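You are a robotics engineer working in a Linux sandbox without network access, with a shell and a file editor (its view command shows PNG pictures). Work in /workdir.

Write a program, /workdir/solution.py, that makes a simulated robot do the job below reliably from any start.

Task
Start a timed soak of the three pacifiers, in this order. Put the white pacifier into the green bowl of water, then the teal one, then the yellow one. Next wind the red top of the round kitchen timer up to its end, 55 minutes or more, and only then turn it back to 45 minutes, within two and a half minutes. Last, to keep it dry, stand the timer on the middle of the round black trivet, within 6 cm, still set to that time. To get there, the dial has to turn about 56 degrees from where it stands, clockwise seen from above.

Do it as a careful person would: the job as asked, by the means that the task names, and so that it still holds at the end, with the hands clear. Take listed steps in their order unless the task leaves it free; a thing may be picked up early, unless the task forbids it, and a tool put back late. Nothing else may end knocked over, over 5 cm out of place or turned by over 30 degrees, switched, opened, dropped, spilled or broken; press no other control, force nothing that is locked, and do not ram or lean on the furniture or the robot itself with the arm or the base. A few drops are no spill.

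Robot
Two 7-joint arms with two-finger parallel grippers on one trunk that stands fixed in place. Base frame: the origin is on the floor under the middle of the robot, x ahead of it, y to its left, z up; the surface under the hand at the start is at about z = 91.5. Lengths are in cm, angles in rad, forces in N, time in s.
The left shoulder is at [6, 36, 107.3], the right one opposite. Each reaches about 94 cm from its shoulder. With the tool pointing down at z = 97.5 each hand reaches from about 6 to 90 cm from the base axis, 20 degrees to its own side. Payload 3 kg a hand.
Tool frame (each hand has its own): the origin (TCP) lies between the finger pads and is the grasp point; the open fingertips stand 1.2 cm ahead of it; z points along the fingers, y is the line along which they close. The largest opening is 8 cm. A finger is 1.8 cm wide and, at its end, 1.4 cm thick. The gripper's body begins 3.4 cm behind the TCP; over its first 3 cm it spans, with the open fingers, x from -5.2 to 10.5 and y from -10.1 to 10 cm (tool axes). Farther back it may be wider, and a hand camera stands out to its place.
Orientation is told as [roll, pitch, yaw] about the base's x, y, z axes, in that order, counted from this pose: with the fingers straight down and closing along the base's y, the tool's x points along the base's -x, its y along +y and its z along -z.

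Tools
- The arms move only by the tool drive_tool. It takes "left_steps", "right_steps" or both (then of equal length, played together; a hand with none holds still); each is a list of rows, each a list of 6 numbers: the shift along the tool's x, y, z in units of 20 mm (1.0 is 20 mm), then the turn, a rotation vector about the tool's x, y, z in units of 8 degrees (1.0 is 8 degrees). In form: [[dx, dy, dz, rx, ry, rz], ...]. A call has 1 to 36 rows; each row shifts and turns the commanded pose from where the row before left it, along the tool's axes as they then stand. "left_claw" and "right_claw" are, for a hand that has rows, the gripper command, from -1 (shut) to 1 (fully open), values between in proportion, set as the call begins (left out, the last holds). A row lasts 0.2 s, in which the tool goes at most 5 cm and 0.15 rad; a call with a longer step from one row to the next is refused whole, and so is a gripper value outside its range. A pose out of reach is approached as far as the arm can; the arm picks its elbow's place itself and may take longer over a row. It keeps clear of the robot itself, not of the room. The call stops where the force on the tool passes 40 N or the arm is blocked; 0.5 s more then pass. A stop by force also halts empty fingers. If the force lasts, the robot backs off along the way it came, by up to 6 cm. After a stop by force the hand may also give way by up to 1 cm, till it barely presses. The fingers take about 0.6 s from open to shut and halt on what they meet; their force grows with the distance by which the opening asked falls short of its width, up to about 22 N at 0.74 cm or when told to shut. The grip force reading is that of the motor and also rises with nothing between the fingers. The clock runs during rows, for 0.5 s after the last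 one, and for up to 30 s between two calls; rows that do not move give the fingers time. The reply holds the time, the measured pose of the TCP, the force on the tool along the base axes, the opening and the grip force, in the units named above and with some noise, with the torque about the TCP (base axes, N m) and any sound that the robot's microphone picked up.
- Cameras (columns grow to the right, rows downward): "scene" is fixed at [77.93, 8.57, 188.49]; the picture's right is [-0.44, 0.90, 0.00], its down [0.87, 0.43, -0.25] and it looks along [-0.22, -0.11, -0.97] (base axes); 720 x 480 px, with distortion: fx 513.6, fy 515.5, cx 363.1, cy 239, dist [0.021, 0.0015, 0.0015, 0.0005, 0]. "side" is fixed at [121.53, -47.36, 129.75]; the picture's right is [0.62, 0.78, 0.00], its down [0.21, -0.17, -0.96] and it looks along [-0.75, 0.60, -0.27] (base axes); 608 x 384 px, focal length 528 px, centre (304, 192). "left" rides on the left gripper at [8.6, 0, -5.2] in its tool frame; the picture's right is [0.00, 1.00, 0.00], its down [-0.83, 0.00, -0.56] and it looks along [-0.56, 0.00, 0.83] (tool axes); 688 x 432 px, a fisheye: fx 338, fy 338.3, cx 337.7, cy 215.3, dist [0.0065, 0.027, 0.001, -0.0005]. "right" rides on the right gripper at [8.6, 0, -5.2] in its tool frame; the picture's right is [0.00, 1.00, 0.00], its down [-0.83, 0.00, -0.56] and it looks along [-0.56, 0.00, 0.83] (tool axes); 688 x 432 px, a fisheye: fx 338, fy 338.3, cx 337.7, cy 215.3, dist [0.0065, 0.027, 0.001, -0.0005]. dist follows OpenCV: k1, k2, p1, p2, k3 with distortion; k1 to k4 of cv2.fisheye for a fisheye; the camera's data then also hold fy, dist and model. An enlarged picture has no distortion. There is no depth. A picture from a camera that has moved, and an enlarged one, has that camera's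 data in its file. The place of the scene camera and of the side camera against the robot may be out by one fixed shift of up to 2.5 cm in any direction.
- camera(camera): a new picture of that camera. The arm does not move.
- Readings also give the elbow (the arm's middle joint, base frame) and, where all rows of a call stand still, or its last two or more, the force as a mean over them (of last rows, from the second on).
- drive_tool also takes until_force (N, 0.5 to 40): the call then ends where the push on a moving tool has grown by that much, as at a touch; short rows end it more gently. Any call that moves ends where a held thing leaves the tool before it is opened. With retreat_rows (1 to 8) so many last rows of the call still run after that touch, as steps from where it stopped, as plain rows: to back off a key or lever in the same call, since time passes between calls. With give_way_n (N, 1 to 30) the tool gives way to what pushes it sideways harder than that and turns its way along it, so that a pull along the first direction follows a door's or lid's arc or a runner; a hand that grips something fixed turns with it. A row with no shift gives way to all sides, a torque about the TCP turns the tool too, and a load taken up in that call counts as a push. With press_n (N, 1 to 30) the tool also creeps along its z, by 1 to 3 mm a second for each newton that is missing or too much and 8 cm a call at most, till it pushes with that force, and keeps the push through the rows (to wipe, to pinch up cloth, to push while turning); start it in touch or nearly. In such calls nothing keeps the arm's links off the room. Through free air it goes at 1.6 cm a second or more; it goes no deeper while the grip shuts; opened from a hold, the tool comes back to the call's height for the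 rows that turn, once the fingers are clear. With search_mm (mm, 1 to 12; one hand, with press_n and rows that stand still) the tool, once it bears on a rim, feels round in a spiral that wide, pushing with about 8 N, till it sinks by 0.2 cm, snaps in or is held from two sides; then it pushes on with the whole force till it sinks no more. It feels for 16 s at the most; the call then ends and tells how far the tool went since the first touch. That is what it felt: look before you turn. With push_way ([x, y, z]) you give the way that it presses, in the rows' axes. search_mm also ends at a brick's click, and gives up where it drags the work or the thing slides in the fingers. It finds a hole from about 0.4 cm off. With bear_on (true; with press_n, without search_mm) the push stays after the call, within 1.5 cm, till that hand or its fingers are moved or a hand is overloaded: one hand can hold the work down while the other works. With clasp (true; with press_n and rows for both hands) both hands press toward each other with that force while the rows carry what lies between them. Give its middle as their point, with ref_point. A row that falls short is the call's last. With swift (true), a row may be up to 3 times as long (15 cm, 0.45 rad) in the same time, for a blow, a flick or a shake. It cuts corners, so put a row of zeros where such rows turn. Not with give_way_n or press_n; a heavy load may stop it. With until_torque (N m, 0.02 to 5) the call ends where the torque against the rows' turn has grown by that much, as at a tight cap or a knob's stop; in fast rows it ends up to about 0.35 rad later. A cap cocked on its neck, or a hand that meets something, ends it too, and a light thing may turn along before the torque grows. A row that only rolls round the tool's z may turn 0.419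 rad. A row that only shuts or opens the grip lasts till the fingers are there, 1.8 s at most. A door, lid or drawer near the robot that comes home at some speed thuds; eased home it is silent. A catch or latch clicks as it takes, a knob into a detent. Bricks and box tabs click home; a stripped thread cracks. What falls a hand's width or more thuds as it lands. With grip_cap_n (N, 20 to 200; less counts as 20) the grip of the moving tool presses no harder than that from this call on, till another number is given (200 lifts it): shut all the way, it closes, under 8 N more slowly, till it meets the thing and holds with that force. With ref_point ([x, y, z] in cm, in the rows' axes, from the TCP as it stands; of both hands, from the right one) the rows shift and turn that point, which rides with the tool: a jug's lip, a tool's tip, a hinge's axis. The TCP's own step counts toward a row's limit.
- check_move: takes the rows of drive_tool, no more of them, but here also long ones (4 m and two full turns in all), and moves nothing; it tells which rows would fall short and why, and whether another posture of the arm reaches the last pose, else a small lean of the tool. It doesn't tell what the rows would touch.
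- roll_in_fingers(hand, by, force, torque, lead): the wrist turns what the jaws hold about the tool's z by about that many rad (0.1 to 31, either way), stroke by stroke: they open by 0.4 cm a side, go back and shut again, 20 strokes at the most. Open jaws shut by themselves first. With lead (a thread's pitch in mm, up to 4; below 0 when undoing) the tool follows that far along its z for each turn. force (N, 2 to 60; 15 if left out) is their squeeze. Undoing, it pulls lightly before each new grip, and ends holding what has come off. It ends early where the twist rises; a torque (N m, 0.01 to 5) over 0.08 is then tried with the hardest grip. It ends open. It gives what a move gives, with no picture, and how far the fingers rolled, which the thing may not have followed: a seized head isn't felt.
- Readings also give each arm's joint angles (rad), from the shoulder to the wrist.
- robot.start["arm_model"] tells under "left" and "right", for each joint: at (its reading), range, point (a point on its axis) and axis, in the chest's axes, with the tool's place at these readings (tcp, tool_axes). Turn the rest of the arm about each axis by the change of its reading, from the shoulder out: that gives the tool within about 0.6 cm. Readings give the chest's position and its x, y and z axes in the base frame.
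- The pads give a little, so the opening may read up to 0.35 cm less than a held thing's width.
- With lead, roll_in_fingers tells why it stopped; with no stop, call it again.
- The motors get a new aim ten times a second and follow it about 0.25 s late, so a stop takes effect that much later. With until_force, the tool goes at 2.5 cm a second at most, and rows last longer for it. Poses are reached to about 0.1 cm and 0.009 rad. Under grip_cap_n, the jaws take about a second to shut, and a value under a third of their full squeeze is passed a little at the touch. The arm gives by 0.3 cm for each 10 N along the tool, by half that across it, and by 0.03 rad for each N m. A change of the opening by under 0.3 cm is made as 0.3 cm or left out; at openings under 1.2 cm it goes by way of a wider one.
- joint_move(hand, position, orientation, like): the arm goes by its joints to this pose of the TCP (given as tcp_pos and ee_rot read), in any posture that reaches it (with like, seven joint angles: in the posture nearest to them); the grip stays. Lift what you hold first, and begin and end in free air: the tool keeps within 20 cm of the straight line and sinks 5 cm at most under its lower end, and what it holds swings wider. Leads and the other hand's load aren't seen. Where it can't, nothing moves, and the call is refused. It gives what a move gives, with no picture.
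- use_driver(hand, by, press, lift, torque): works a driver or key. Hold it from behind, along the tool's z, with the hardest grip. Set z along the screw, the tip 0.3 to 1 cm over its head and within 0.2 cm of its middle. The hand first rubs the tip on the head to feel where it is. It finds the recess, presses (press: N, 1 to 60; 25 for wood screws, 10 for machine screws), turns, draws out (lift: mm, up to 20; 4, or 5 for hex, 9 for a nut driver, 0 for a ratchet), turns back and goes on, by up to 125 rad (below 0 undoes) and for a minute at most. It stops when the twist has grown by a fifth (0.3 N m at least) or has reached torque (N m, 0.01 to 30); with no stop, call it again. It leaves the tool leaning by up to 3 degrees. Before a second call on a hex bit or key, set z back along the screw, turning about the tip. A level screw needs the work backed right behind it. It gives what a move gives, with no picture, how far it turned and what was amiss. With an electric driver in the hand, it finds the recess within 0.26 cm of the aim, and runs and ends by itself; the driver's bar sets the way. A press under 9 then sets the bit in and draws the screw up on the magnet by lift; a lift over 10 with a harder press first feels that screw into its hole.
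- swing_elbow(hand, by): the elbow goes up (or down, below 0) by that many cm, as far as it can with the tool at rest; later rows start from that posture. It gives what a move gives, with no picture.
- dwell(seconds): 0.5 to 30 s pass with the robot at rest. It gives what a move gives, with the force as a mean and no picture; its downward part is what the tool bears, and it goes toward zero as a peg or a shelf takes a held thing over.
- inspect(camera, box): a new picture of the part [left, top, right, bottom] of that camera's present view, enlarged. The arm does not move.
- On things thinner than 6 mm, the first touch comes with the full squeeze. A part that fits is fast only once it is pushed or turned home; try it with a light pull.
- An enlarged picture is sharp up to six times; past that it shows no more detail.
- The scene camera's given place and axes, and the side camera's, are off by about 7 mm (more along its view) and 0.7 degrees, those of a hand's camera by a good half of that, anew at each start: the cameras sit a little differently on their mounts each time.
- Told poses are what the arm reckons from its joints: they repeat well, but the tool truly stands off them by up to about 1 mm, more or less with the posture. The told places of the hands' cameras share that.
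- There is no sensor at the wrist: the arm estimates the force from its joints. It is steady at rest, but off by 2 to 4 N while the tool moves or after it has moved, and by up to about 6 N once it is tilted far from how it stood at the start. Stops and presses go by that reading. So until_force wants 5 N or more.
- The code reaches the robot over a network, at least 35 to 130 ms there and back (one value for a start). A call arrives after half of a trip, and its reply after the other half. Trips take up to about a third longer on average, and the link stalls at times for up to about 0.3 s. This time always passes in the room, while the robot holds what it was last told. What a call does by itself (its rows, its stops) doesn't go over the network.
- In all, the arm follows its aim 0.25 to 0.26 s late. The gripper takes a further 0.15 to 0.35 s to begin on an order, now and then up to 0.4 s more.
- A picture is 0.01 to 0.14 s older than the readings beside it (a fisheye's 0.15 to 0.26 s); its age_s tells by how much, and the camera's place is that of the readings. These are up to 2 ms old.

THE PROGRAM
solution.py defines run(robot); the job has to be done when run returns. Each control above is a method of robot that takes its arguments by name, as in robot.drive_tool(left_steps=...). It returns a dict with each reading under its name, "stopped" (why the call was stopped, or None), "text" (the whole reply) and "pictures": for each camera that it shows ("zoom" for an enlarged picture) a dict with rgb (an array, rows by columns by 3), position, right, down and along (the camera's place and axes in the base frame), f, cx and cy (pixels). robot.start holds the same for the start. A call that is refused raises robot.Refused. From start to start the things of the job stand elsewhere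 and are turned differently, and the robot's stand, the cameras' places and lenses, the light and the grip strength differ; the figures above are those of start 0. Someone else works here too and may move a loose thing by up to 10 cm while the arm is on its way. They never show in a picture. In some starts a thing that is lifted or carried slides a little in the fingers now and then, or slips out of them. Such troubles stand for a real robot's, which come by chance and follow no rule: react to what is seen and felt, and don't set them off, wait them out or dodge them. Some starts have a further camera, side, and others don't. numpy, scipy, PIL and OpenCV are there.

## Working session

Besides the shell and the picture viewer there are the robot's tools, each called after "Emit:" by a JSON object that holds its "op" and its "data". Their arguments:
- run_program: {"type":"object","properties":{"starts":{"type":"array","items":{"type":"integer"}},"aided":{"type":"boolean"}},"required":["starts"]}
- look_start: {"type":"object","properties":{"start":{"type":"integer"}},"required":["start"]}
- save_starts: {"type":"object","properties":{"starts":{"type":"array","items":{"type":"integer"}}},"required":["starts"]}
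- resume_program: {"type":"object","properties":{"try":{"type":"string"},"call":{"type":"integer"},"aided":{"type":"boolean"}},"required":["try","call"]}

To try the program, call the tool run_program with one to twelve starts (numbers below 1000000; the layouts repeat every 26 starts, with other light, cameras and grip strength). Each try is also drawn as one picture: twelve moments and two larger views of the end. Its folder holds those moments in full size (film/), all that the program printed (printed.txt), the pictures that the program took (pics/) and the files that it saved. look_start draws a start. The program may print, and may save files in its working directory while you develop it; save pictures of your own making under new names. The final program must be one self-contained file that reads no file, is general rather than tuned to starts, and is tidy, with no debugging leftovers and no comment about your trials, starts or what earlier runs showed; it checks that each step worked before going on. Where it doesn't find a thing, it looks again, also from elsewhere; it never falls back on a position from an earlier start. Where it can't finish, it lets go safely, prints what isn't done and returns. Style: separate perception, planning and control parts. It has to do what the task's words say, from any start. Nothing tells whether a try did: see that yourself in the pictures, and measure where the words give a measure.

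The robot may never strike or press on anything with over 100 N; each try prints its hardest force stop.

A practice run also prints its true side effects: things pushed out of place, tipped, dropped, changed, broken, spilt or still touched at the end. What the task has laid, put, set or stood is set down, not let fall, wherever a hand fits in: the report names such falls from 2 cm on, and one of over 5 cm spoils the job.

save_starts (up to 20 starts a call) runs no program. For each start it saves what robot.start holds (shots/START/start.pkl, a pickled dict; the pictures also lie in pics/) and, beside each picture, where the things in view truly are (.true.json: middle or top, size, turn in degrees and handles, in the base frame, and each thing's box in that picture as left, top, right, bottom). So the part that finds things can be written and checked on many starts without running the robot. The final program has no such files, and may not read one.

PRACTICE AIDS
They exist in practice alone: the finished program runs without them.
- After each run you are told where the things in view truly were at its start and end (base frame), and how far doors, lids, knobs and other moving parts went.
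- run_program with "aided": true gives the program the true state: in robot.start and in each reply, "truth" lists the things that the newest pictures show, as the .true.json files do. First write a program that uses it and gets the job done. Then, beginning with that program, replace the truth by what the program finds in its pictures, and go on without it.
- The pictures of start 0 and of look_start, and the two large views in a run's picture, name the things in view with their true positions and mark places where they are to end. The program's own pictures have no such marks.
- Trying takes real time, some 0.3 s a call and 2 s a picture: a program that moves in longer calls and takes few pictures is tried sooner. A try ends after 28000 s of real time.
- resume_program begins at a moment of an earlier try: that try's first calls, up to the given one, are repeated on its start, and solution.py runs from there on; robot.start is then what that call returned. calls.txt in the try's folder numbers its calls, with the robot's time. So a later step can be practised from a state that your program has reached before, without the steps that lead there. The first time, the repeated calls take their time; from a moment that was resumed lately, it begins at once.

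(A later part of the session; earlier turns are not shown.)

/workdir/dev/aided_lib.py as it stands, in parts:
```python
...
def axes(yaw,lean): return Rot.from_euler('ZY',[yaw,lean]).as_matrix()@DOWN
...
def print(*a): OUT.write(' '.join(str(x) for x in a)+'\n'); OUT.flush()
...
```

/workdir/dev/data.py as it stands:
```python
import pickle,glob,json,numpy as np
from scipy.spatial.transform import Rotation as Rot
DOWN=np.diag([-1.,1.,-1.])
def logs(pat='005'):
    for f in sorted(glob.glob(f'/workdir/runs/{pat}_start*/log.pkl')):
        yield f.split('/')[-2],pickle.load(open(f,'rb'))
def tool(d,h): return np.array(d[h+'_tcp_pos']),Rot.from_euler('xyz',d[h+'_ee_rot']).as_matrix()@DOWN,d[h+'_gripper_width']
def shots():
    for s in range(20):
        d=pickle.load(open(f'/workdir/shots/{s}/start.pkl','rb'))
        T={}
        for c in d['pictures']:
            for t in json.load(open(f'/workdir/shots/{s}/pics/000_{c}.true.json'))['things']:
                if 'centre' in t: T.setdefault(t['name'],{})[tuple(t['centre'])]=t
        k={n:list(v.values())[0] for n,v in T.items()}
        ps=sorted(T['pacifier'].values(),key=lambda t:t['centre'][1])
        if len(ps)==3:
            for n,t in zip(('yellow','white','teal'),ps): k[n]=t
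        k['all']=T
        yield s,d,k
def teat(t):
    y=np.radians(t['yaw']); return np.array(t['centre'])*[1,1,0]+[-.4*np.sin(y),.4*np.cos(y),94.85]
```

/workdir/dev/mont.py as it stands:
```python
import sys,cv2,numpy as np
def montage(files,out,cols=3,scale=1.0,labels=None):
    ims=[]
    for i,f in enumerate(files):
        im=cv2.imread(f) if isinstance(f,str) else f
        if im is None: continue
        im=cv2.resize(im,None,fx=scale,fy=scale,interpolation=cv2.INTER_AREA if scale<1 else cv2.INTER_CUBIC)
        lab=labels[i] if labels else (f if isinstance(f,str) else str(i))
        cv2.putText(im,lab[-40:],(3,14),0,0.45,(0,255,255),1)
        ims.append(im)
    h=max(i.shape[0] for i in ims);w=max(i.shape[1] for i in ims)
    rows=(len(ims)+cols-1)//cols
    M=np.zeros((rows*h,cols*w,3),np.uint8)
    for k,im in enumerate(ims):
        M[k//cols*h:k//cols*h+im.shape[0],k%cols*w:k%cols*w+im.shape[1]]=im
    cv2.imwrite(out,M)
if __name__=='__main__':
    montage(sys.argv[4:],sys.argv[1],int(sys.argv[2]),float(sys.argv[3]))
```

View /workdir/dev/m1.png

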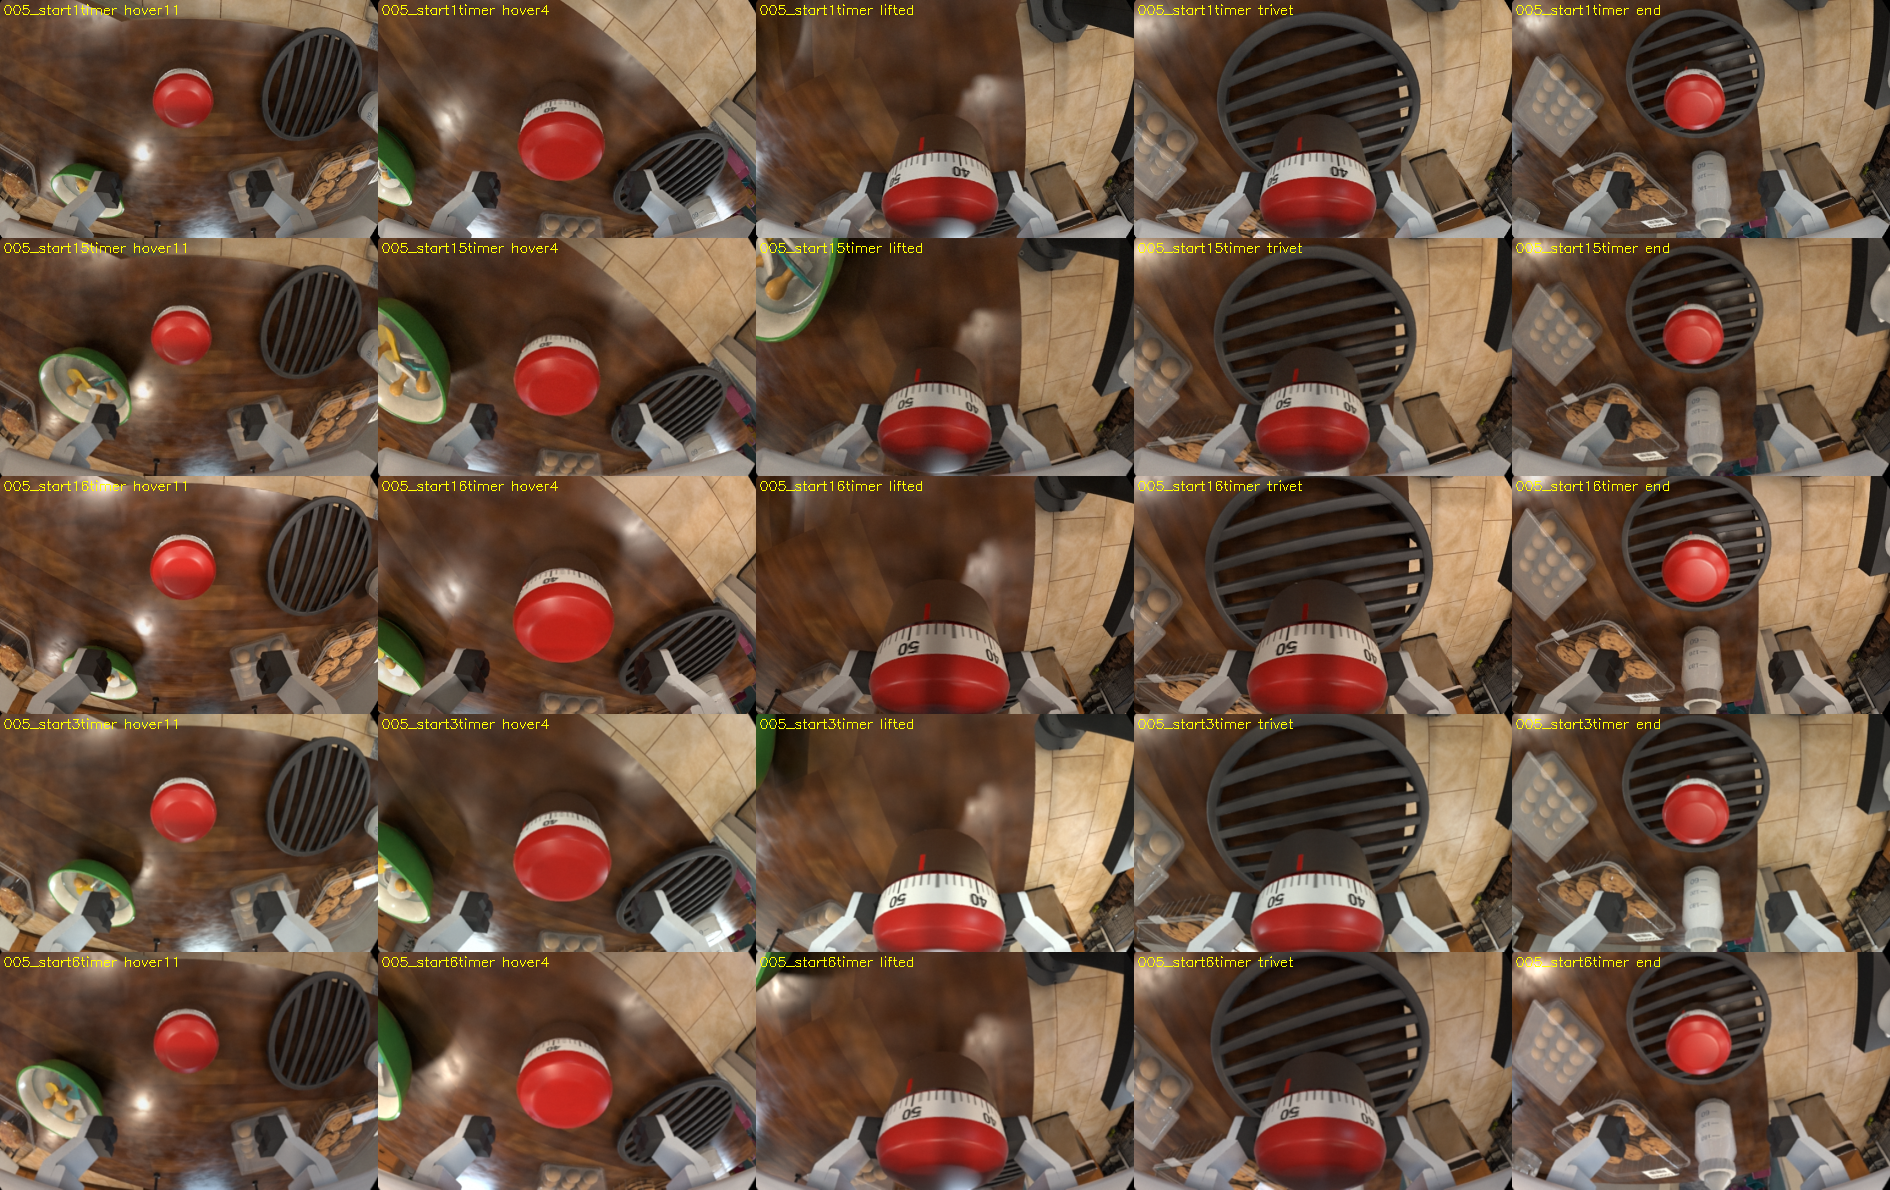

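```bash
mkdir -p /workdir/src; cd /workdir/src; cat > p0_head.py <<'E'
"""Soak three pacifiers in the bowl, set the kitchen timer and stand it on the trivet.

Lengths are in cm, angles in rad unless named otherwise, places in the robot's base frame.
"""
from collections import namedtuple

import cv2
import numpy as np
from scipy.ndimage import map_coordinates
from scipy.spatial.transform import Rotation

# Shapes of the things; heights count from what they stand on.
COUNTER = 91.5
BULB_RADIUS, BULB_HEIGHT, SHIELD_HEIGHT = 0.8, 3.3, 1.3
BOWL_RADIUS, BOWL_HEIGHT = 7.5, 5.6
TRIVET_RADIUS, TRIVET_HEIGHT = 9.0, 1.8
TIMER_RADIUS, TIMER_HEIGHT = 3.1, 6.2
CAP_PROFILE = ((3.1, 5.0), (3.1, 5.3), (2.6, 5.95), (1.9, 6.2))  # (radius, height) of the red top
COLOURS = ("white", "teal", "yellow")

UP = np.array([0.0, 0.0, 1.0])


def at_height(place, z):
    return np.array([place[0], place[1], z], float)


def apart(a, b):
    """Distance between two places, seen from above."""
    return float(np.hypot(a[0] - b[0], a[1] - b[1]))


def heading(angle):
    """Level unit vectors for one or more angles about z."""
    return np.stack([np.cos(angle), np.sin(angle), np.zeros_like(angle)], -1)


def wrap(angle):
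    return (angle + np.pi) % (2 * np.pi) - np.pi


E
cat > p1_percep.py <<'E'
# ---------------------------------------------------------------------------
# Perception
# ---------------------------------------------------------------------------

class View:
    """A picture with the model of the camera that took it."""

    def __init__(self, picture, shift=0.0):
        self.rgb = np.asarray(picture["rgb"], np.float32) / 255
        self.origin = np.array(picture["position"], float) + shift
        self.axes = np.array([picture["right"], picture["down"], picture["along"]], float)
        self.focal = np.array([picture["f"], picture.get("fy", picture["f"])], float)
        self.centre = np.array([picture["cx"], picture["cy"]], float)
        self.fisheye = picture.get("model") == "fisheye"
        self.dist = np.append(picture.get("dist", ()), np.zeros(5))[:5]
        self.level = float(np.median(self.rgb.max(2)))

    def project(self, points):
        """Pixels (column, row) of points in the base frame."""
        x, y, z = np.moveaxis((points - self.origin) @ self.axes.T, -1, 0)
        if self.fisheye:
            off = np.hypot(x, y) + 1e-9
            angle = np.arctan2(off, z)
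            gain = angle * np.polyval(np.append(self.dist[3::-1], 1), angle ** 2) / off
            x, y = x * gain, y * gain
        else:
            k1, k2, p1, p2, k3 = self.dist
            x, y = x / np.maximum(z, 1e-3), y / np.maximum(z, 1e-3)
            r2 = np.minimum(x * x + y * y, 2.0)
            gain = 1 + r2 * (k1 + r2 * (k2 + r2 * k3))
            x, y = (x * gain + 2 * p1 * x * y + p2 * (r2 + 2 * x * x),
                    y * gain + 2 * p2 * x * y + p1 * (r2 + 2 * y * y))
        return np.stack([x, y], -1) * self.focal + self.centre

    def sample(self, points):
        """The picture's colours at a grid of points; black outside the picture."""
        return cv2.remap(self.rgb, self.project(points).astype(np.float32), None, cv2.INTER_LINEAR)

    def through(self, point, z):
        """Where the line of sight through a point meets the height z."""
        ray = point - self.origin
        return self.origin + ray * (z - self.origin[2]) / ray[2]


def grid(centre, half, step, normal=UP):
    """A square of points round a centre, in the plane across the normal."""
    first = np.cross([0.0, 1.0, 0.0], normal)
    first /= np.linalg.norm(first)
    second = np.cross(normal, first) / np.linalg.norm(normal)
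    ticks = np.arange(-round(half / step), round(half / step) + 1) * step
    return centre + ticks[:, None, None] * first + ticks[None, :, None] * second


def above(value, limit, softness):
    """A soft comparison, from 0 (well under the limit) to 1 (well over it)."""
    return np.clip((value - limit) / softness + 0.5, 0, 1)


def tint(rgb, name, level):
    """How well each pixel has a material's colour; level is the counter's brightness."""
    hue, sat, val = cv2.split(cv2.cvtColor(rgb, cv2.COLOR_RGB2HSV))

    def hues(middle, half, softness):
        return above(half, np.abs((hue - middle + 180) % 360 - 180), softness)

    yellowness = above(hue + 40 * (sat - 0.65), 43, 4)
    rules = {
        "teat": lambda: hues(35, 8, 4) * above(sat, 0.42, 0.12) * above(val, level, 0.12) * (1 - yellowness),
        "yellow": lambda: hues(50, 14, 4) * above(sat, 0.45, 0.1) * above(val, level, 0.12) * yellowness,
        "teal": lambda: hues(172, 26, 8) * above(sat, 0.25, 0.1) * above(val, 0.15, 0.1),
        "white": lambda: above(0.3, sat, 0.1) * above(val, 1.1 * level, 0.12),
        "green": lambda: hues(110, 42, 12) * above(sat, 0.22, 0.12) * above(val, 0.12, 0.1),
        "cream": lambda: above(0.38, sat, 0.1) * above(val, level, 0.12) * hues(40, 45, 20).clip(sat < 0.15),
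        "red": lambda: hues(0, 12, 4) * above(sat, 0.35, 0.15) * above(val, 0.2, 0.1),
        "iron": lambda: above(0.27, sat, 0.12) * above(0.55, val, 0.2) * above(val, 0.03, 0.03),
    }
    return rules[name]().astype(np.float32)


def ring_mean(layer, inner, outer, step):
    """Mean of a layer over a ring (or disc) round each of its cells."""
    ticks = np.arange(-np.ceil(outer / step), np.ceil(outer / step) + 1) * step
    radius = np.hypot(*np.meshgrid(ticks, ticks))
    kernel = above(outer, radius, step) * (above(radius, inner, step) if inner else 1)
    return cv2.filter2D(layer, -1, (kernel / kernel.sum()).astype(np.float32), borderType=cv2.BORDER_CONSTANT)


def ring_votes(step, *rings):
    """Round each cell, the share of directions in which every (layer, radius) holds."""
    rows, cols = rings[0][0].shape
    pad = int(max(radius for _, radius in rings) / step) + 2
    padded = [(np.pad(layer, pad), radius) for layer, radius in rings]
    ways = heading(np.linspace(0, 2 * np.pi, 60, endpoint=False))[:, :2]
    votes = np.zeros((rows, cols), np.float32)
    for way in ways:
        vote = 1
        for layer, radius in padded:
            i, j = pad + np.round(way * radius / step).astype(int)
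            vote = vote * layer[i:i + rows, j:j + cols]
        votes += vote
    return votes / len(ways)


def peaks(score, points, least, spacing, most=6):
    """The best separate places of a score map, as (point, score), best first."""
    score, found = score.copy(), []
    while len(found) < most and score.max() >= least:
        top = np.unravel_index(score.argmax(), score.shape)
        near = np.linalg.norm(points - points[top], axis=-1) < spacing
        weight = np.maximum(score[near] - 0.85 * score[top], 0)
        found.append((weight @ points[near] / weight.sum(), float(score[top])))
        score[near] = 0
    return found


def best_shift(rate, stages, weights):
    """Coarse-to-fine search for the shift that is rated best; stages are (span, count, edge width)."""
    best = np.zeros(3)
    for span, count, width in stages:
        ticks = [np.linspace(-span, span, count) * w if w else [0.0] for w in weights]
        shifts = best + np.stack(np.meshgrid(*ticks), -1).reshape(-1, 3)
        rates = rate(shifts, width)
        best = shifts[rates.argmax()]
    return best, float(rates.max())


def read_at(layer, pixels):
    return map_coordinates(layer, [pixels[..., 1], pixels[..., 0]], order=1, mode="nearest")


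# Edges on a finger's camera side as (outward from the pad, along the tool): ends, normal,
# and whether the normal is known to point from the dark pad to the light finger.
FINGER_EDGES = (((0.85, 0.85), (0.85, -0.45), (1, 0), True),
                ((0.70, -0.68), (0.05, -1.24), (0.65, -0.76), True),
                ((0.95, 1.1), (1.25, 1.1), (0, 1), False),
                ((0.1, 1.1), (0.7, 1.1), (0, 1), False),
                ((1.36, 0.85), (1.36, -0.4), (1, 0), False))


def mount_error(view, tcp, tool, opening):
    """How far a hand camera sits from its told place (tool axes), from where it sees the fingers."""
    points, normals, signed = [], [], []
    for first, last, normal, known in FINGER_EDGES:
        for out, along in np.linspace(first, last, int(apart(first, last) / 0.15)):
            for side in (-1, 1):
                points.append(tcp + tool @ [0.9, side * (opening / 2 + out), along])
                normals.append(tool @ [0, side * normal[0], normal[1]])
                signed.append(known)
    points, normals = np.array(points), np.array(normals)
    light = np.log(cv2.GaussianBlur(view.rgb.mean(2), (0, 0), 0.8) + 0.05)

    def rate(shifts, width):
        moved = points - (shifts @ view.axes)[:, None]
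        step = (read_at(light, view.project(moved + width * normals))
                - read_at(light, view.project(moved - width * normals)))
        return np.where(signed, step, 0.5 * np.abs(step)).mean(1)

    shift, contrast = best_shift(rate, ((1.0, 21, 0.12), (0.15, 9, 0.07), (0.04, 7, 0.06)), (1, 1, 1.6))
    return tool.T @ (shift @ view.axes) if contrast > 0.25 else None


def find_bowl(view, near, half):
    """The middle of the bowl's rim: a green ring with the cream wall inside it."""
    step = 0.15
    points = grid(at_height(near, COUNTER + BOWL_HEIGHT), half + BOWL_RADIUS, step)
    rgb = view.sample(points)
    votes = ring_votes(step, (tint(rgb, "green", view.level), BOWL_RADIUS - 0.25),
                       (tint(rgb, "cream", view.level), BOWL_RADIUS - 0.9))
    return peaks(votes, points, 0.2, 3.0, 1)


def has_slats(view, centre):
    """How strongly the disc round a centre is striped like the trivet's grate."""
    step = 0.2
    points = grid(centre, 12.8, step)
    rgb = view.sample(points)
    inside = (np.linalg.norm(points - centre, axis=-1) < 7.5) & (rgb.max(2) > 0)
    frequency = np.hypot(*np.meshgrid(*[np.fft.fftfreq(len(points), step)] * 2))
    best = 0.0
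    for layer in (np.log(rgb.mean(2) + 0.05), tint(rgb, "iron", view.level)):
        detail = (layer - cv2.GaussianBlur(layer, (0, 0), 1.0 / step)) * inside
        spectrum = np.abs(np.fft.fft2(detail))[(frequency > 1 / 2.6) & (frequency < 1 / 1.6)]
        best = max(best, spectrum.max() / np.sqrt((detail ** 2).sum() * inside.sum() + 1e-9))
    return best


def find_trivet(view, near, half):
    """The middle of the trivet's top: a dark grey ring with slats across it."""
    step = 0.2
    points = grid(at_height(near, COUNTER + TRIVET_HEIGHT), half + TRIVET_RADIUS + 2, step)
    iron = tint(view.sample(points), "iron", view.level)
    votes = ring_votes(step, (iron, TRIVET_RADIUS - 0.45), (1 - 0.7 * iron, TRIVET_RADIUS + 0.7))
    return [(p, s, has_slats(view, p)) for p, s in peaks(votes, points, 0.3, 5.0)]


def find_cap(view, near, half, floor=COUNTER):
    """Likely places of the timer's foot: a red disc of its size with no red round it."""
    step = 0.2
    points = grid(at_height(near, floor + TIMER_HEIGHT - 0.6), half + 5, step)
    red = tint(view.sample(points), "red", view.level)
    score = ring_mean(red, 0, 2.8, step) - 1.5 * ring_mean(red, 4.0, 5.0, step)
    return [(at_height(p, floor), s) for p, s in peaks(score, points, 0.45, 4.0)]


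def fit_cap(view, foot):
    """The timer's foot, refined on the outline of its red top, and the outline's share that fits."""
    ways = heading(np.linspace(0, 2 * np.pi, 90, endpoint=False))
    body = np.concatenate([foot + radius * ways + height * UP for radius, height in CAP_PROFILE])
    hull = cv2.convexHull(view.project(body).astype(np.float32), returnPoints=False)[:, 0]
    outline, middle = body[hull], foot + 5.5 * UP
    sight = (middle - view.origin) / np.linalg.norm(middle - view.origin)
    normals = outline - middle
    normals -= np.outer(normals @ sight, sight)
    normals /= np.linalg.norm(normals, axis=1, keepdims=True)
    red = cv2.GaussianBlur(tint(view.rgb, "red", view.level), (0, 0), 1.5)

    def rate(shifts, width):
        moved = outline + shifts[:, None]
        return (read_at(red, view.project(moved - width * normals))
                - read_at(red, view.project(moved + width * normals))).mean(1)

    shift, _ = best_shift(rate, ((1.2, 17, 0.3), (0.2, 11, 0.12), (0.04, 5, 0.1)), (1, 1, 0))
    return foot + shift, float(rate(shift[None], 0.25)[0])


Teat = namedtuple("Teat", "point score shields")


def find_teats(view, points, step):
    """Round orange spots of a teat's size on a grid, with the area of each shield colour beside them."""
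    rgb = view.sample(points)
    teat = tint(rgb, "teat", view.level)
    score = (ring_mean(teat, 0, 0.9 * BULB_RADIUS, step)
             - ring_mean(teat, 1.15 * BULB_RADIUS, 1.7 * BULB_RADIUS, step)
             - ring_mean(teat, 2.5, 3.5, step))
    layers = {colour: tint(rgb, colour, view.level) for colour in COLOURS}
    found = []
    for point, value in peaks(score, points, 0.25, 1.5, 12):
        distance = np.linalg.norm(points - point, axis=-1)
        shields = {colour: float(layer[distance < 3.4].sum() * step ** 2) for colour, layer in layers.items()}
        found.append(Teat(point, value, shields))
    return found


E
cat > ../dev/lib.py <<'E'
import sys
sys.path.insert(0,'/workdir/dev')
exec(open('/workdir/src/p0_head.py').read()+open('/workdir/src/p1_percep.py').read())
from data import *
from mont import montage
def views(pat='005'):
    for name,L in logs(pat):
        err={}
        for l in L:
            h=l['cam']
            if h=='scene': yield name,l,View(l['pic']); continue
            t,R,w=tool(l['last'],h)
            if h not in err: err[h]=mount_error(View(l['pic']),t,R,w)
            yield name,l,View(l['pic'],R@err[h])
def bgr(x): return (np.clip(x,0,1)*255).astype(np.uint8)[:,:,::-1].copy() if x.ndim==3 else cv2.cvtColor((np.clip(x,0,1)*255).astype(np.uint8),cv2.COLOR_GRAY2BGR)
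E
cd ../dev; cat > t7.py <<'E'
from lib import *
import time
C=np.array([72,0,0.])
def f(r,t): return [(np.round(x[0][:2]-t[:2],1).tolist(),)+tuple(round(float(y),2) for y in x[1:]) for x in r]
for s,d,k in shots():
    v=View(d['pictures']['scene']); t0=time.time()
    print(s,'lvl',round(v.level,2),'bowl',f(find_bowl(v,C,40),k['cereal bowl']['centre']),'cap',f(find_cap(v,C,40),k['kitchen timer']['centre']),'triv',f(find_trivet(v,C,40),k['trivet']['centre']))
    out=[]
    for t in find_teats(v,grid(at_height(C,94.8),40,.15),.15):
        n=[c for c in COLOURS if c in k and apart(t.point,teat(k[c]))<3.5]
        out.append((n[0] if n else t.point[:2].round().tolist(),round(t.score,2),[round(x,1) for x in t.shields.values()]))
    print('    ',out,round(time.time()-t0,1))
E
python3 t7.py
```

```text
0 lvl 0.42 bowl [([-1.4, -1.0], 0.95)] cap [([-1.4, -0.7], 1.0)] triv [([-1.3, -0.6], 0.86, 0.54), ([-31.6, -24.3], 0.46, 0.1), ([-29.0, -20.7], 0.43, 0.11), ([-34.8, -9.3], 0.39, 0.13), ([-35.6, -20.8], 0.38, 0.14), ([-37.5, -25.1], 0.32, 0.11)]
     [('white', 0.93, [11.3, 0.0, 0.0]), ('teal', 0.91, [1.4, 11.0, 0.0]), ('yellow', 0.69, [1.3, 0.0, 10.5]), ([83.0, 35.0], 0.4, [0.3, 0.0, 0.0]), ([80.0, 20.0], 0.32, [8.8, 0.0, 0.0]), ([82.0, 38.0], 0.31, [1.1, 0.0, 0.0]), ([33.0, -9.0], 0.27, [0.0, 0.0, 0.0]), ([87.0, -33.0], 0.26, [0.0, 0.0, 0.0]), ([80.0, 22.0], 0.26, [9.7, 0.0, 0.0])] 0.4
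1 lvl 0.55 bowl [([0.9, 1.0], 0.52)] cap [([0.3, 1.4], 1.0)] triv [([0.3, 1.8], 0.94, 0.59), ([-28.7, -5.5], 0.54, 0.1), ([-31.6, -10.5], 0.51, 0.13), ([-34.0, -5.9], 0.43, 0.13), ([-40.9, -3.1], 0.33, 0.2), ([-39.8, -10.1], 0.33, 0.15)]
     [('teal', 0.91, [1.8, 11.7, 0.0]), ('white', 0.91, [28.6, 0.0, 0.0]), ('yellow', 0.62, [3.8, 0.0, 0.8]), ('yellow', 0.5, [6.8, 0.0, 0.8]), ([46.0, 22.0], 0.25, [1.3, 0.0, 0.0])] 0.3
2 lvl 0.44 bowl [([0.3, 1.3], 0.98)] cap [([0.3, 1.2], 1.0)] triv [([0.2, 1.3], 0.61, 0.5), ([-29.8, -19.8], 0.41, 0.12), ([-33.0, -18.6], 0.37, 0.16)]
     [('white', 0.97, [11.2, 0.0, 0.0]), ('teal', 0.92, [1.5, 9.7, 0.0]), ([33.0, -26.0], 0.52, [12.3, 0.0, 0.0]), ([84.0, -40.0], 0.38, [0.0, 0.0, 0.0]), ([95.0, 39.0], 0.37, [0.0, 0.0, 0.0]), ('yellow', 0.32, [0.7, 0.0, 3.1]), ([88.0, 40.0], 0.31, [0.0, 0.0, 0.0]), ([93.0, 39.0], 0.29, [0.0, 0.0, 0.0]), ([33.0, 9.0], 0.27, [7.8, 0.0, 0.0]), ([92.0, 39.0], 0.27, [0.0, 0.0, 0.0]), ([33.0, -18.0], 0.26, [5.5, 0.0, 0.0]), ([77.0, 39.0], 0.26, [0.9, 0.0, 0.0])] 0.4
3 lvl 0.45 bowl [([1.4, -2.3], 0.59)] cap [([1.1, -1.9], 1.0), ([47.0, 6.5], 0.87)] triv [([1.3, -1.7], 0.64, 0.58), ([-25.9, -19.5], 0.5, 0.08), ([-31.0, -10.9], 0.33, 0.19)]
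     [('teal', 0.98, [2.0, 10.3, 0.0]), ('white', 0.84, [13.5, 0.0, 0.0]), ([94.0, 36.0], 0.46, [0.2, 0.0, 0.0]), ([94.0, -40.0], 0.35, [0.1, 0.0, 0.0]), ([33.0, -39.0], 0.33, [0.0, 0.0, 0.0]), ([92.0, 36.0], 0.32, [0.0, 0.0, 0.0]), ([84.0, 37.0], 0.3, [1.7, 0.0, 0.0]), ([89.0, -40.0], 0.27, [0.0, 0.0, 0.0]), ([85.0, 35.0], 0.26, [1.2, 0.0, 0.0]), ([61.0, 13.0], 0.26, [1.1, 0.0, 0.0])] 0.4
4 lvl 0.45 bowl [([-0.2, -1.7], 0.91)] cap [([-0.6, -1.5], 1.0), ([45.8, 8.7], 0.79), ([45.7, -2.6], 0.54), ([51.5, -5.5], 0.45)] triv [([-0.6, -1.2], 0.56, 0.47), ([-3.6, 5.0], 0.44, 0.18), ([-31.5, -47.8], 0.43, 0.2), ([-35.9, -26.3], 0.42, 0.14), ([-10.4, -66.5], 0.39, 0.3), ([4.1, 2.2], 0.38, 0.3)]
     [('white', 0.98, [13.1, 0.0, 0.0]), ('teal', 0.94, [1.9, 11.0, 0.0]), ('yellow', 0.88, [8.7, 0.0, 8.9]), ([88.0, -39.0], 0.48, [0.7, 0.0, 0.0]), ([96.0, 33.0], 0.44, [0.0, 0.0, 0.0]), ([82.0, -39.0], 0.39, [0.0, 0.0, 0.0]), ([33.0, -16.0], 0.3, [0.6, 0.0, 0.0]), ([112.0, 8.0], 0.3, [0.0, 0.0, 6.6]), ([76.0, 13.0], 0.28, [11.8, 0.0, 0.0]), ([83.0, -38.0], 0.28, [0.0, 0.0, 0.0]), ('teal', 0.26, [0.1, 1.5, 0.0]), ([86.0, -39.0], 0.26, [0.0, 0.0, 0.0])] 0.4
5 lvl 0.43 bowl [([1.0, -1.2], 0.98)] cap [([0.8, -1.2], 1.0)] triv [([0.8, -1.0], 0.93, 0.55), ([-21.7, -21.1], 0.47, 0.09), ([-24.8, -18.2], 0.44, 0.12), ([5.5, 6.4], 0.35, 0.26), ([-27.5, -21.8], 0.34, 0.14)]
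     [('white', 0.94, [11.8, 0.0, 0.0]), ('teal', 0.92, [1.8, 11.0, 0.0]), ('yellow', 0.82, [0.5, 0.0, 11.7]), ([82.0, 39.0], 0.53, [0.9, 0.0, 0.0]), ([86.0, 39.0], 0.46, [0.0, 0.0, 0.0]), ([94.0, -39.0], 0.45, [0.1, 0.0, 0.0]), ([91.0, 40.0], 0.43, [0.0, 0.0, 0.0]), ([92.0, 40.0], 0.43, [0.0, 0.0, 0.0]), ([35.0, 3.0], 0.41, [0.0, 0.0, 0.0]), ([98.0, 37.0], 0.4, [0.0, 0.0, 0.0]), ([89.0, -38.0], 0.36, [0.0, 0.0, 0.0]), ([88.0, -39.0], 0.33, [0.0, 0.0, 0.0])] 0.4
6 lvl 0.45 bowl [([0.9, 1.5], 0.98)] cap [([1.0, 1.7], 1.0), ([47.0, 10.1], 0.69)] triv [([1.2, 1.8], 0.99, 0.58), ([-32.2, 3.4], 0.69, 0.09), ([-28.4, -11.1], 0.52, 0.14), ([-28.5, -5.9], 0.39, 0.18), ([18.1, -62.4], 0.37, 0.11), ([-31.3, -16.0], 0.36, 0.11)]
     [('teal', 0.96, [1.9, 10.8, 0.0]), ('white', 0.91, [11.9, 0.0, 0.0]), ('yellow', 0.48, [0.1, 0.0, 9.0]), ([61.0, -20.0], 0.36, [1.0, 0.0, 5.7]), ([112.0, 6.0], 0.35, [0.0, 0.0, 5.5]), ([112.0, -15.0], 0.33, [0.0, 0.0, 0.0]), ([87.0, -37.0], 0.32, [0.0, 0.0, 0.0]), ([87.0, -40.0], 0.31, [0.0, 0.0, 0.0]), ('yellow', 0.31, [0.9, 0.0, 6.6])] 0.4
7 lvl 0.33 bowl [([1.1, -0.4], 0.52)] cap [([1.2, 0.0], 1.0), ([47.1, 9.5], 0.86), ([46.6, -2.0], 0.57)] triv [([1.3, 0.3], 0.59, 0.32), ([-32.6, -15.5], 0.46, 0.11), ([-24.5, -2.5], 0.43, 0.18), ([-3.5, 7.9], 0.41, 0.1), ([-35.5, -12.4], 0.41, 0.1), ([-34.2, -1.8], 0.41, 0.23)]
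     [('white', 0.96, [13.8, 0.0, 0.0]), ('yellow', 0.88, [11.5, 0.0, 8.6]), ('teal', 0.7, [2.1, 13.0, 0.0]), ([86.0, 26.0], 0.47, [1.8, 0.0, 0.0]), ([76.0, 3.0], 0.34, [0.0, 0.0, 0.0]), ([83.0, 11.0], 0.33, [8.0, 0.0, 0.0]), ([77.0, -38.0], 0.31, [3.3, 0.0, 0.0]), ([101.0, 9.0], 0.31, [5.5, 0.0, 0.0]), ([85.0, 1.0], 0.3, [0.0, 2.0, 0.0]), ([108.0, 19.0], 0.29, [0.0, 0.0, 0.0]), ([85.0, 20.0], 0.29, [2.0, 0.0, 0.0]), ([84.0, 3.0], 0.29, [0.1, 0.0, 0.0])] 0.5
8 lvl 0.55 bowl [([-0.1, -0.3], 0.98)] cap [([-0.4, -0.4], 1.0)] triv [([-0.4, -0.2], 0.91, 0.45), ([-29.9, -24.1], 0.46, 0.13), ([-26.7, -20.7], 0.46, 0.11), ([-35.2, -22.4], 0.38, 0.13), ([-35.0, -11.7], 0.32, 0.16), ([-46.9, -9.0], 0.31, 0.2)]
     [('white', 0.61, [13.8, 0.0, 0.1]), ('yellow', 0.5, [7.5, 0.0, 3.7]), ([82.0, 39.0], 0.49, [0.4, 0.0, 0.0]), ([93.0, -39.0], 0.36, [0.3, 0.0, 0.0]), ([85.0, 39.0], 0.31, [0.0, 0.0, 0.0]), ('teal', 0.25, [2.1, 11.3, 0.1]), ([91.0, -39.0], 0.25, [0.0, 0.0, 0.0])] 0.4
9 lvl 0.44 bowl [([-2.7, -1.5], 1.0)] cap [([-2.5, -1.5], 1.0), ([43.0, 8.7], 0.78), ([43.2, -2.1], 0.64), ([46.4, 11.1], 0.5)] triv [([-2.5, -1.6], 0.98, 0.61), ([14.9, -64.2], 0.41, 0.1), ([-41.9, -29.7], 0.38, 0.14), ([-4.6, 11.0], 0.36, 0.18), ([7.2, -58.8], 0.35, 0.22), ([-3.8, 4.8], 0.33, 0.4)]
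     [('white', 0.59, [13.9, 0.0, 0.0]), ([57.0, -19.0], 0.44, [0.0, 0.0, 0.0]), ([55.0, -23.0], 0.44, [0.0, 0.0, 1.3]), ([90.0, -39.0], 0.44, [0.5, 0.0, 0.0]), ([84.0, -39.0], 0.43, [0.0, 0.0, 0.0]), ([93.0, 39.0], 0.41, [0.0, 0.0, 0.0]), ('teal', 0.4, [0.6, 1.2, 0.0]), ([79.0, 39.0], 0.37, [2.3, 0.0, 0.0]), ([78.0, 13.0], 0.36, [1.8, 0.0, 0.0]), ([95.0, 39.0], 0.36, [0.0, 0.0, 0.0]), ([104.0, 34.0], 0.35, [1.4, 0.0, 0.0]), ('teal', 0.33, [2.4, 11.4, 0.0])] 0.5
10 lvl 0.4 bowl [([1.0, -2.2], 0.75)] cap [([0.8, -2.0], 1.0), ([46.6, 9.7], 0.84), ([45.4, -1.8], 0.51)] triv [([0.9, -1.8], 0.96, 0.56), ([-30.3, -29.4], 0.41, 0.1), ([-29.0, -33.2], 0.38, 0.13), ([-36.1, -31.6], 0.33, 0.17), ([-37.3, -28.2], 0.32, 0.13), ([-39.8, -33.7], 0.31, 0.17)]
     [('white', 0.99, [13.8, 0.0, 0.0]), ('teal', 0.93, [2.3, 11.4, 0.0]), ('yellow', 0.87, [1.0, 0.0, 11.8]), ([91.0, 39.0], 0.36, [0.0, 0.0, 0.0]), ([97.0, 40.0], 0.34, [0.0, 0.0, 0.0]), ([93.0, 39.0], 0.3, [0.0, 0.0, 0.0]), ([86.0, 39.0], 0.3, [0.0, 0.0, 0.0]), ([85.0, 3.0], 0.28, [0.2, 1.6, 0.0]), ([82.0, 39.0], 0.26, [1.6, 0.0, 0.0]), ([100.0, 40.0], 0.26, [0.0, 0.0, 0.0])] 0.4
11 lvl 0.43 bowl [([-1.2, 0.8], 0.99)] cap [([-1.4, 0.6], 1.0), ([43.5, 0.6], 0.73), ([43.8, 13.4], 0.61)] triv [([-1.6, 0.7], 0.97, 0.55), ([-30.8, -57.3], 0.82, 0.09), ([-28.4, -30.8], 0.48, 0.12), ([-29.8, -36.7], 0.45, 0.1), ([-36.2, -61.5], 0.36, 0.15), ([-26.4, -42.9], 0.33, 0.13)]
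     [('white', 0.97, [12.4, 0.0, 0.0]), ('yellow', 0.94, [0.9, 0.0, 11.0]), ('teal', 0.92, [2.4, 10.8, 0.0]), ([93.0, 39.0], 0.55, [1.7, 0.0, 0.0]), ([88.0, 39.0], 0.4, [0.2, 0.0, 0.0]), ([111.0, 20.0], 0.4, [0.0, 0.0, 6.7]), ([42.0, -18.0], 0.37, [18.0, 0.0, 0.0]), ([86.0, 39.0], 0.36, [0.1, 0.0, 0.0]), ([81.0, 39.0], 0.36, [0.0, 0.0, 0.0]), ([86.0, 38.0], 0.36, [5.4, 0.0, 0.0]), ([94.0, 40.0], 0.35, [1.7, 0.0, 0.0]), ([48.0, -9.0], 0.32, [13.0, 0.0, 0.0])] 0.5
12 lvl 0.51 bowl [([0.8, 1.4], 0.97)] cap [([0.9, 1.3], 1.0)] triv [([0.9, 1.3], 0.99, 0.53), ([-34.9, -21.4], 0.47, 0.11), ([-40.5, -17.9], 0.45, 0.13), ([-34.9, -17.0], 0.43, 0.1), ([-41.9, -22.4], 0.31, 0.17), ([-43.6, -58.2], 0.3, 0.11)]
     [('white', 0.99, [12.8, 0.0, 0.0]), ('teal', 0.92, [1.4, 11.3, 0.0]), ('yellow', 0.83, [6.6, 0.0, 6.8]), ([46.0, 40.0], 0.34, [0.0, 0.0, 0.0]), ([42.0, -39.0], 0.27, [1.6, 0.0, 0.0]), ([87.0, 11.0], 0.27, [4.0, 0.0, 0.0]), ([44.0, 31.0], 0.26, [8.6, 0.0, 0.0]), ([41.0, 10.0], 0.25, [0.1, 0.0, 0.0])] 0.4
13 lvl 0.41 bowl [([0.6, 0.9], 0.96)] cap [([0.7, 0.9], 1.0), ([46.3, 11.4], 0.75)] triv [([0.9, 0.8], 0.96, 0.59), ([-35.6, -63.3], 0.7, 0.13), ([-35.7, -23.6], 0.49, 0.12), ([-38.1, 15.8], 0.4, 0.16), ([-37.4, -20.2], 0.39, 0.17), ([3.1, 7.1], 0.33, 0.4)]
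     [('white', 0.98, [13.3, 0.0, 0.0]), ('teal', 0.94, [2.2, 11.7, 0.0]), ('yellow', 0.3, [5.1, 0.0, 2.4]), ('yellow', 0.28, [5.0, 0.0, 2.2]), ([85.0, 32.0], 0.27, [1.2, 0.0, 0.0]), ([84.0, 40.0], 0.26, [0.5, 0.0, 0.0]), ([99.0, 39.0], 0.25, [0.1, 0.0, 0.0])] 0.4
14 lvl 0.44 bowl [([-0.2, 0.4], 0.88)] cap [([-0.4, 0.6], 1.0), ([45.3, 0.4], 0.79), ([52.6, -3.4], 0.72), ([45.3, 12.8], 0.63), ([48.4, 15.0], 0.5)] triv [([-0.3, 0.7], 0.96, 0.56), ([-30.4, -30.2], 0.44, 0.13), ([-27.6, -34.3], 0.4, 0.17), ([-38.3, -53.6], 0.37, 0.12)]
     [('white', 0.95, [12.4, 0.0, 0.0]), ('yellow', 0.91, [0.9, 0.0, 12.0]), ('teal', 0.89, [2.4, 10.5, 0.0]), ([111.0, -16.0], 0.74, [0.0, 0.0, 0.0]), ([111.0, 14.0], 0.49, [0.0, 0.0, 6.2]), ([77.0, 40.0], 0.41, [0.6, 0.0, 0.0]), ([45.0, -19.0], 0.34, [10.8, 0.0, 0.0]), ([110.0, 13.0], 0.33, [0.0, 0.0, 10.5]), ([111.0, 9.0], 0.29, [0.0, 0.0, 13.3]), ([111.0, 6.0], 0.27, [0.0, 0.0, 4.7]), ([47.0, 39.0], 0.26, [7.8, 0.0, 0.0]), ([110.0, -17.0], 0.25, [0.0, 0.0, 0.0])] 0.4
15 lvl 0.39 bowl [([1.1, 1.6], 0.47)] cap [([1.1, 1.9], 1.0)] triv [([1.2, 2.3], 0.32, 0.34)]
     [('teal', 0.96, [1.2, 9.9, 0.0]), ('white', 0.84, [5.7, 0.0, 0.0]), ('yellow', 0.74, [0.4, 0.0, 8.8]), ([89.0, -35.0], 0.51, [0.0, 0.0, 0.0]), ([89.0, -31.0], 0.42, [0.0, 0.0, 0.0]), ([85.0, -34.0], 0.4, [0.0, 0.0, 0.0]), ([86.0, -40.0], 0.31, [2.6, 0.0, 0.0]), ([82.0, 19.0], 0.3, [5.1, 0.0, 0.0])] 0.3
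16 lvl 0.54 bowl [([1.7, -1.2], 0.57)] cap [([1.4, -0.8], 1.0)] triv [([1.5, -0.6], 0.87, 0.55), ([-19.3, -28.6], 0.45, 0.11), ([-17.7, -24.1], 0.42, 0.1), ([-45.8, -58.8], 0.31, 0.1)]
     [('white', 0.9, [11.8, 0.0, 0.0]), ('teal', 0.75, [2.5, 10.9, 0.0]), ('yellow', 0.61, [0.7, 0.0, 7.8]), ([36.0, -38.0], 0.39, [4.0, 0.0, 0.0]), ([102.0, 39.0], 0.36, [0.0, 0.0, 0.0]), ([89.0, -38.0], 0.31, [0.3, 0.0, 0.0]), ([103.0, 39.0], 0.3, [0.0, 0.0, 0.0]), ([99.0, 40.0], 0.28, [0.0, 0.0, 0.0]), ([62.0, 6.0], 0.28, [0.4, 0.0, 0.0]), ([96.0, 39.0], 0.26, [0.0, 0.0, 0.0]), ([36.0, -36.0], 0.25, [2.1, 0.0, 0.0])] 0.4
17 lvl 0.49 bowl [([-0.8, -0.3], 0.92)] cap [([-1.1, -0.2], 1.0)] triv [([-1.4, 0.1], 0.97, 0.5), ([-32.7, -16.5], 0.51, 0.11), ([-31.6, -20.5], 0.47, 0.1), ([-37.7, -20.2], 0.37, 0.1), ([0.0, 6.5], 0.34, 0.28), ([-28.4, -15.9], 0.34, 0.1)]
     [('white', 0.96, [12.7, 0.0, 0.0]), ('teal', 0.96, [1.2, 11.4, 0.0]), ('yellow', 0.48, [5.5, 0.0, 1.3]), ([93.0, 40.0], 0.43, [0.0, 0.0, 0.0]), ([94.0, 32.0], 0.38, [0.0, 0.0, 0.0]), ([94.0, 31.0], 0.36, [0.0, 0.0, 0.0]), ([94.0, 38.0], 0.35, [0.0, 0.0, 0.0]), ([95.0, 29.0], 0.33, [0.0, 0.0, 0.0]), ([92.0, 38.0], 0.31, [0.0, 0.0, 0.0]), ([85.0, 38.0], 0.3, [1.8, 0.0, 0.0]), ([94.0, 36.0], 0.27, [0.0, 0.0, 0.0])] 0.5
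18 lvl 0.42 bowl [([0.4, -0.3], 0.54)] cap [([0.2, 0.2], 1.0), ([47.0, 9.2], 0.89), ([46.4, -2.0], 0.7)] triv [([0.5, 0.6], 0.9, 0.59), ([-38.3, -15.7], 0.47, 0.12), ([-31.9, 3.3], 0.41, 0.21), ([-11.1, 21.1], 0.4, 0.29), ([-40.6, -19.1], 0.38, 0.16), ([-36.3, -3.9], 0.38, 0.17)]
     [('white', 0.96, [13.3, 0.0, 0.0]), ('teal', 0.85, [2.6, 12.3, 0.0]), ('yellow', 0.68, [11.1, 0.0, 1.1]), ([94.0, -39.0], 0.38, [0.1, 0.0, 0.0]), ([83.0, 40.0], 0.32, [0.8, 0.0, 0.0]), ([92.0, -39.0], 0.3, [0.0, 0.0, 0.0]), ([87.0, -39.0], 0.26, [0.0, 0.0, 0.0]), ([85.0, 37.0], 0.26, [0.0, 0.0, 0.0]), ([89.0, -38.0], 0.26, [0.0, 0.0, 0.0])] 0.4
19 lvl 0.31 bowl [([1.2, 0.4], 0.53)] cap [([0.9, 0.6], 1.0), ([47.0, 9.8], 0.79), ([47.1, -1.6], 0.53)] triv [([1.1, 1.1], 0.74, 0.43), ([-27.7, -22.6], 0.48, 0.13), ([-30.4, -25.6], 0.45, 0.15), ([18.9, -62.6], 0.43, 0.1), ([7.1, 7.3], 0.42, 0.24), ([-30.7, -18.1], 0.41, 0.14)]
     [('white', 0.96, [13.1, 0.0, 0.0]), ('teal', 0.83, [2.5, 13.0, 0.0]), ([80.0, -39.0], 0.52, [1.9, 0.0, 0.0]), ('yellow', 0.45, [14.3, 0.0, 2.1]), ([83.0, -39.0], 0.35, [0.1, 0.0, 0.0]), ([108.0, -2.0], 0.33, [0.1, 0.0, 0.0]), ([78.0, 21.0], 0.33, [8.6, 0.0, 0.0]), ([111.0, 8.0], 0.31, [0.0, 0.0, 8.8]), ([32.0, 19.0], 0.28, [6.2, 0.0, 0.0]), ([33.0, -15.0], 0.28, [3.6, 0.0, 0.0]), ([97.0, 26.0], 0.26, [0.0, 0.0, 0.0])] 0.5
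```

```bash
cd /workdir/dev; cat > t8.py <<'E'
from lib import *
ims=[];labs=[]
for s,d,k in shots():
    if s not in (1,2,3,6,7,8,9,13,17,18,19,5): continue
    v=View(d['pictures']['scene']); off=find_cap(v,k['kitchen timer']['centre'],5)[0][0]-k['kitchen timer']['centre']; off[2]=0
    for c in ('yellow','teal'):
        P=teat(k[c])+off; g=grid(P,4,.07); im=v.sample(g); ims.append(bgr(im)); 
        def hs(Q): return cv2.cvtColor(v.sample(Q[None,None]),cv2.COLOR_RGB2HSV)[0,0]
        labs.append(f'{s}')
        print(s,c,'teat',hs(P).round(2),'shield',hs(P+[1.6,0,-2]).round(2),hs(P+[-1.6,0,-2]).round(2))
montage(ims,'m1.png',8,1.3,labs)
E
python3 t8.py
```

```text
1 yellow teat [34.17  0.66  0.86] shield [52.71  0.4   1.  ] [53.33  0.42  0.99]
1 teal teat [35.46  0.59  0.99] shield [174.33   0.54   0.65] [173.67   0.54   0.73]
2 yellow teat [34.51  0.65  0.99] shield [42.06  0.63  1.  ] [44.75  0.6   1.  ]
2 teal teat [35.29  0.63  1.  ] shield [164.18   0.59   0.57] [165.69   0.6    0.63]
3 yellow teat [32.75  0.67  0.88] shield [42.09  0.58  1.  ] [38.86  0.62  1.  ]
3 teal teat [33.27  0.66  1.  ] shield [161.43   0.5    0.59] [166.     0.56   0.66]
5 yellow teat [34.77  0.65  0.86] shield [42.63  0.79  0.82] [43.24  0.83  0.78]
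5 teal teat [35.47  0.61  0.97] shield [168.27   0.6    0.58] [169.97   0.59   0.59]
6 yellow teat [32.7   0.66  0.85] shield [40.93  0.73  0.91] [42.81  0.86  0.87]
6 teal teat [33.75  0.6   0.95] shield [170.51   0.57   0.58] [169.99   0.55   0.63]
7 yellow teat [38.04  0.55  0.75] shield [45.28  0.58  0.84] [47.63  0.85  0.69]
7 teal teat [36.46  0.61  0.79] shield [160.79   0.43   0.56] [177.62   0.66   0.58]
8 yellow teat [47.13  0.51  1.  ] shield [60.12  0.39  1.  ] [59.77  0.39  1.  ]
8 teal teat [49.52  0.48  1.  ] shield [171.85   0.59   0.73] [172.02   0.59   0.81]
9 yellow teat [47.27  0.42  0.96] shield [54.91  0.58  0.93] [55.55  0.57  0.96]
9 teal teat [44.21  0.46  0.93] shield [173.31   0.63   0.66] [179.39   0.69   0.68]
13 yellow teat [33.04  0.62  0.93] shield [41.83  0.65  0.94] [43.88  0.59  0.98]
13 teal teat [32.2   0.62  0.92] shield [163.61   0.45   0.53] [174.69   0.64   0.61]
17 yellow teat [34.26  0.66  0.88] shield [44.35  0.55  0.97] [46.09  0.53  0.99]
17 teal teat [33.75  0.62  0.95] shield [168.54   0.6    0.57] [169.81   0.6    0.61]
18 yellow teat [35.87  0.6   0.89] shield [51.49  0.43  0.94] [53.35  0.36  0.94]
18 teal teat [36.85  0.54  0.95] shield [43.31  0.45  0.82] [176.15   0.64   0.68]
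19 yellow teat [37.92  0.58  0.78] shield [43.83  0.56  0.82] [42.78  0.58  0.81]
19 teal teat [35.94  0.63  0.71] shield [163.41   0.47   0.45] [173.59   0.66   0.47]
```

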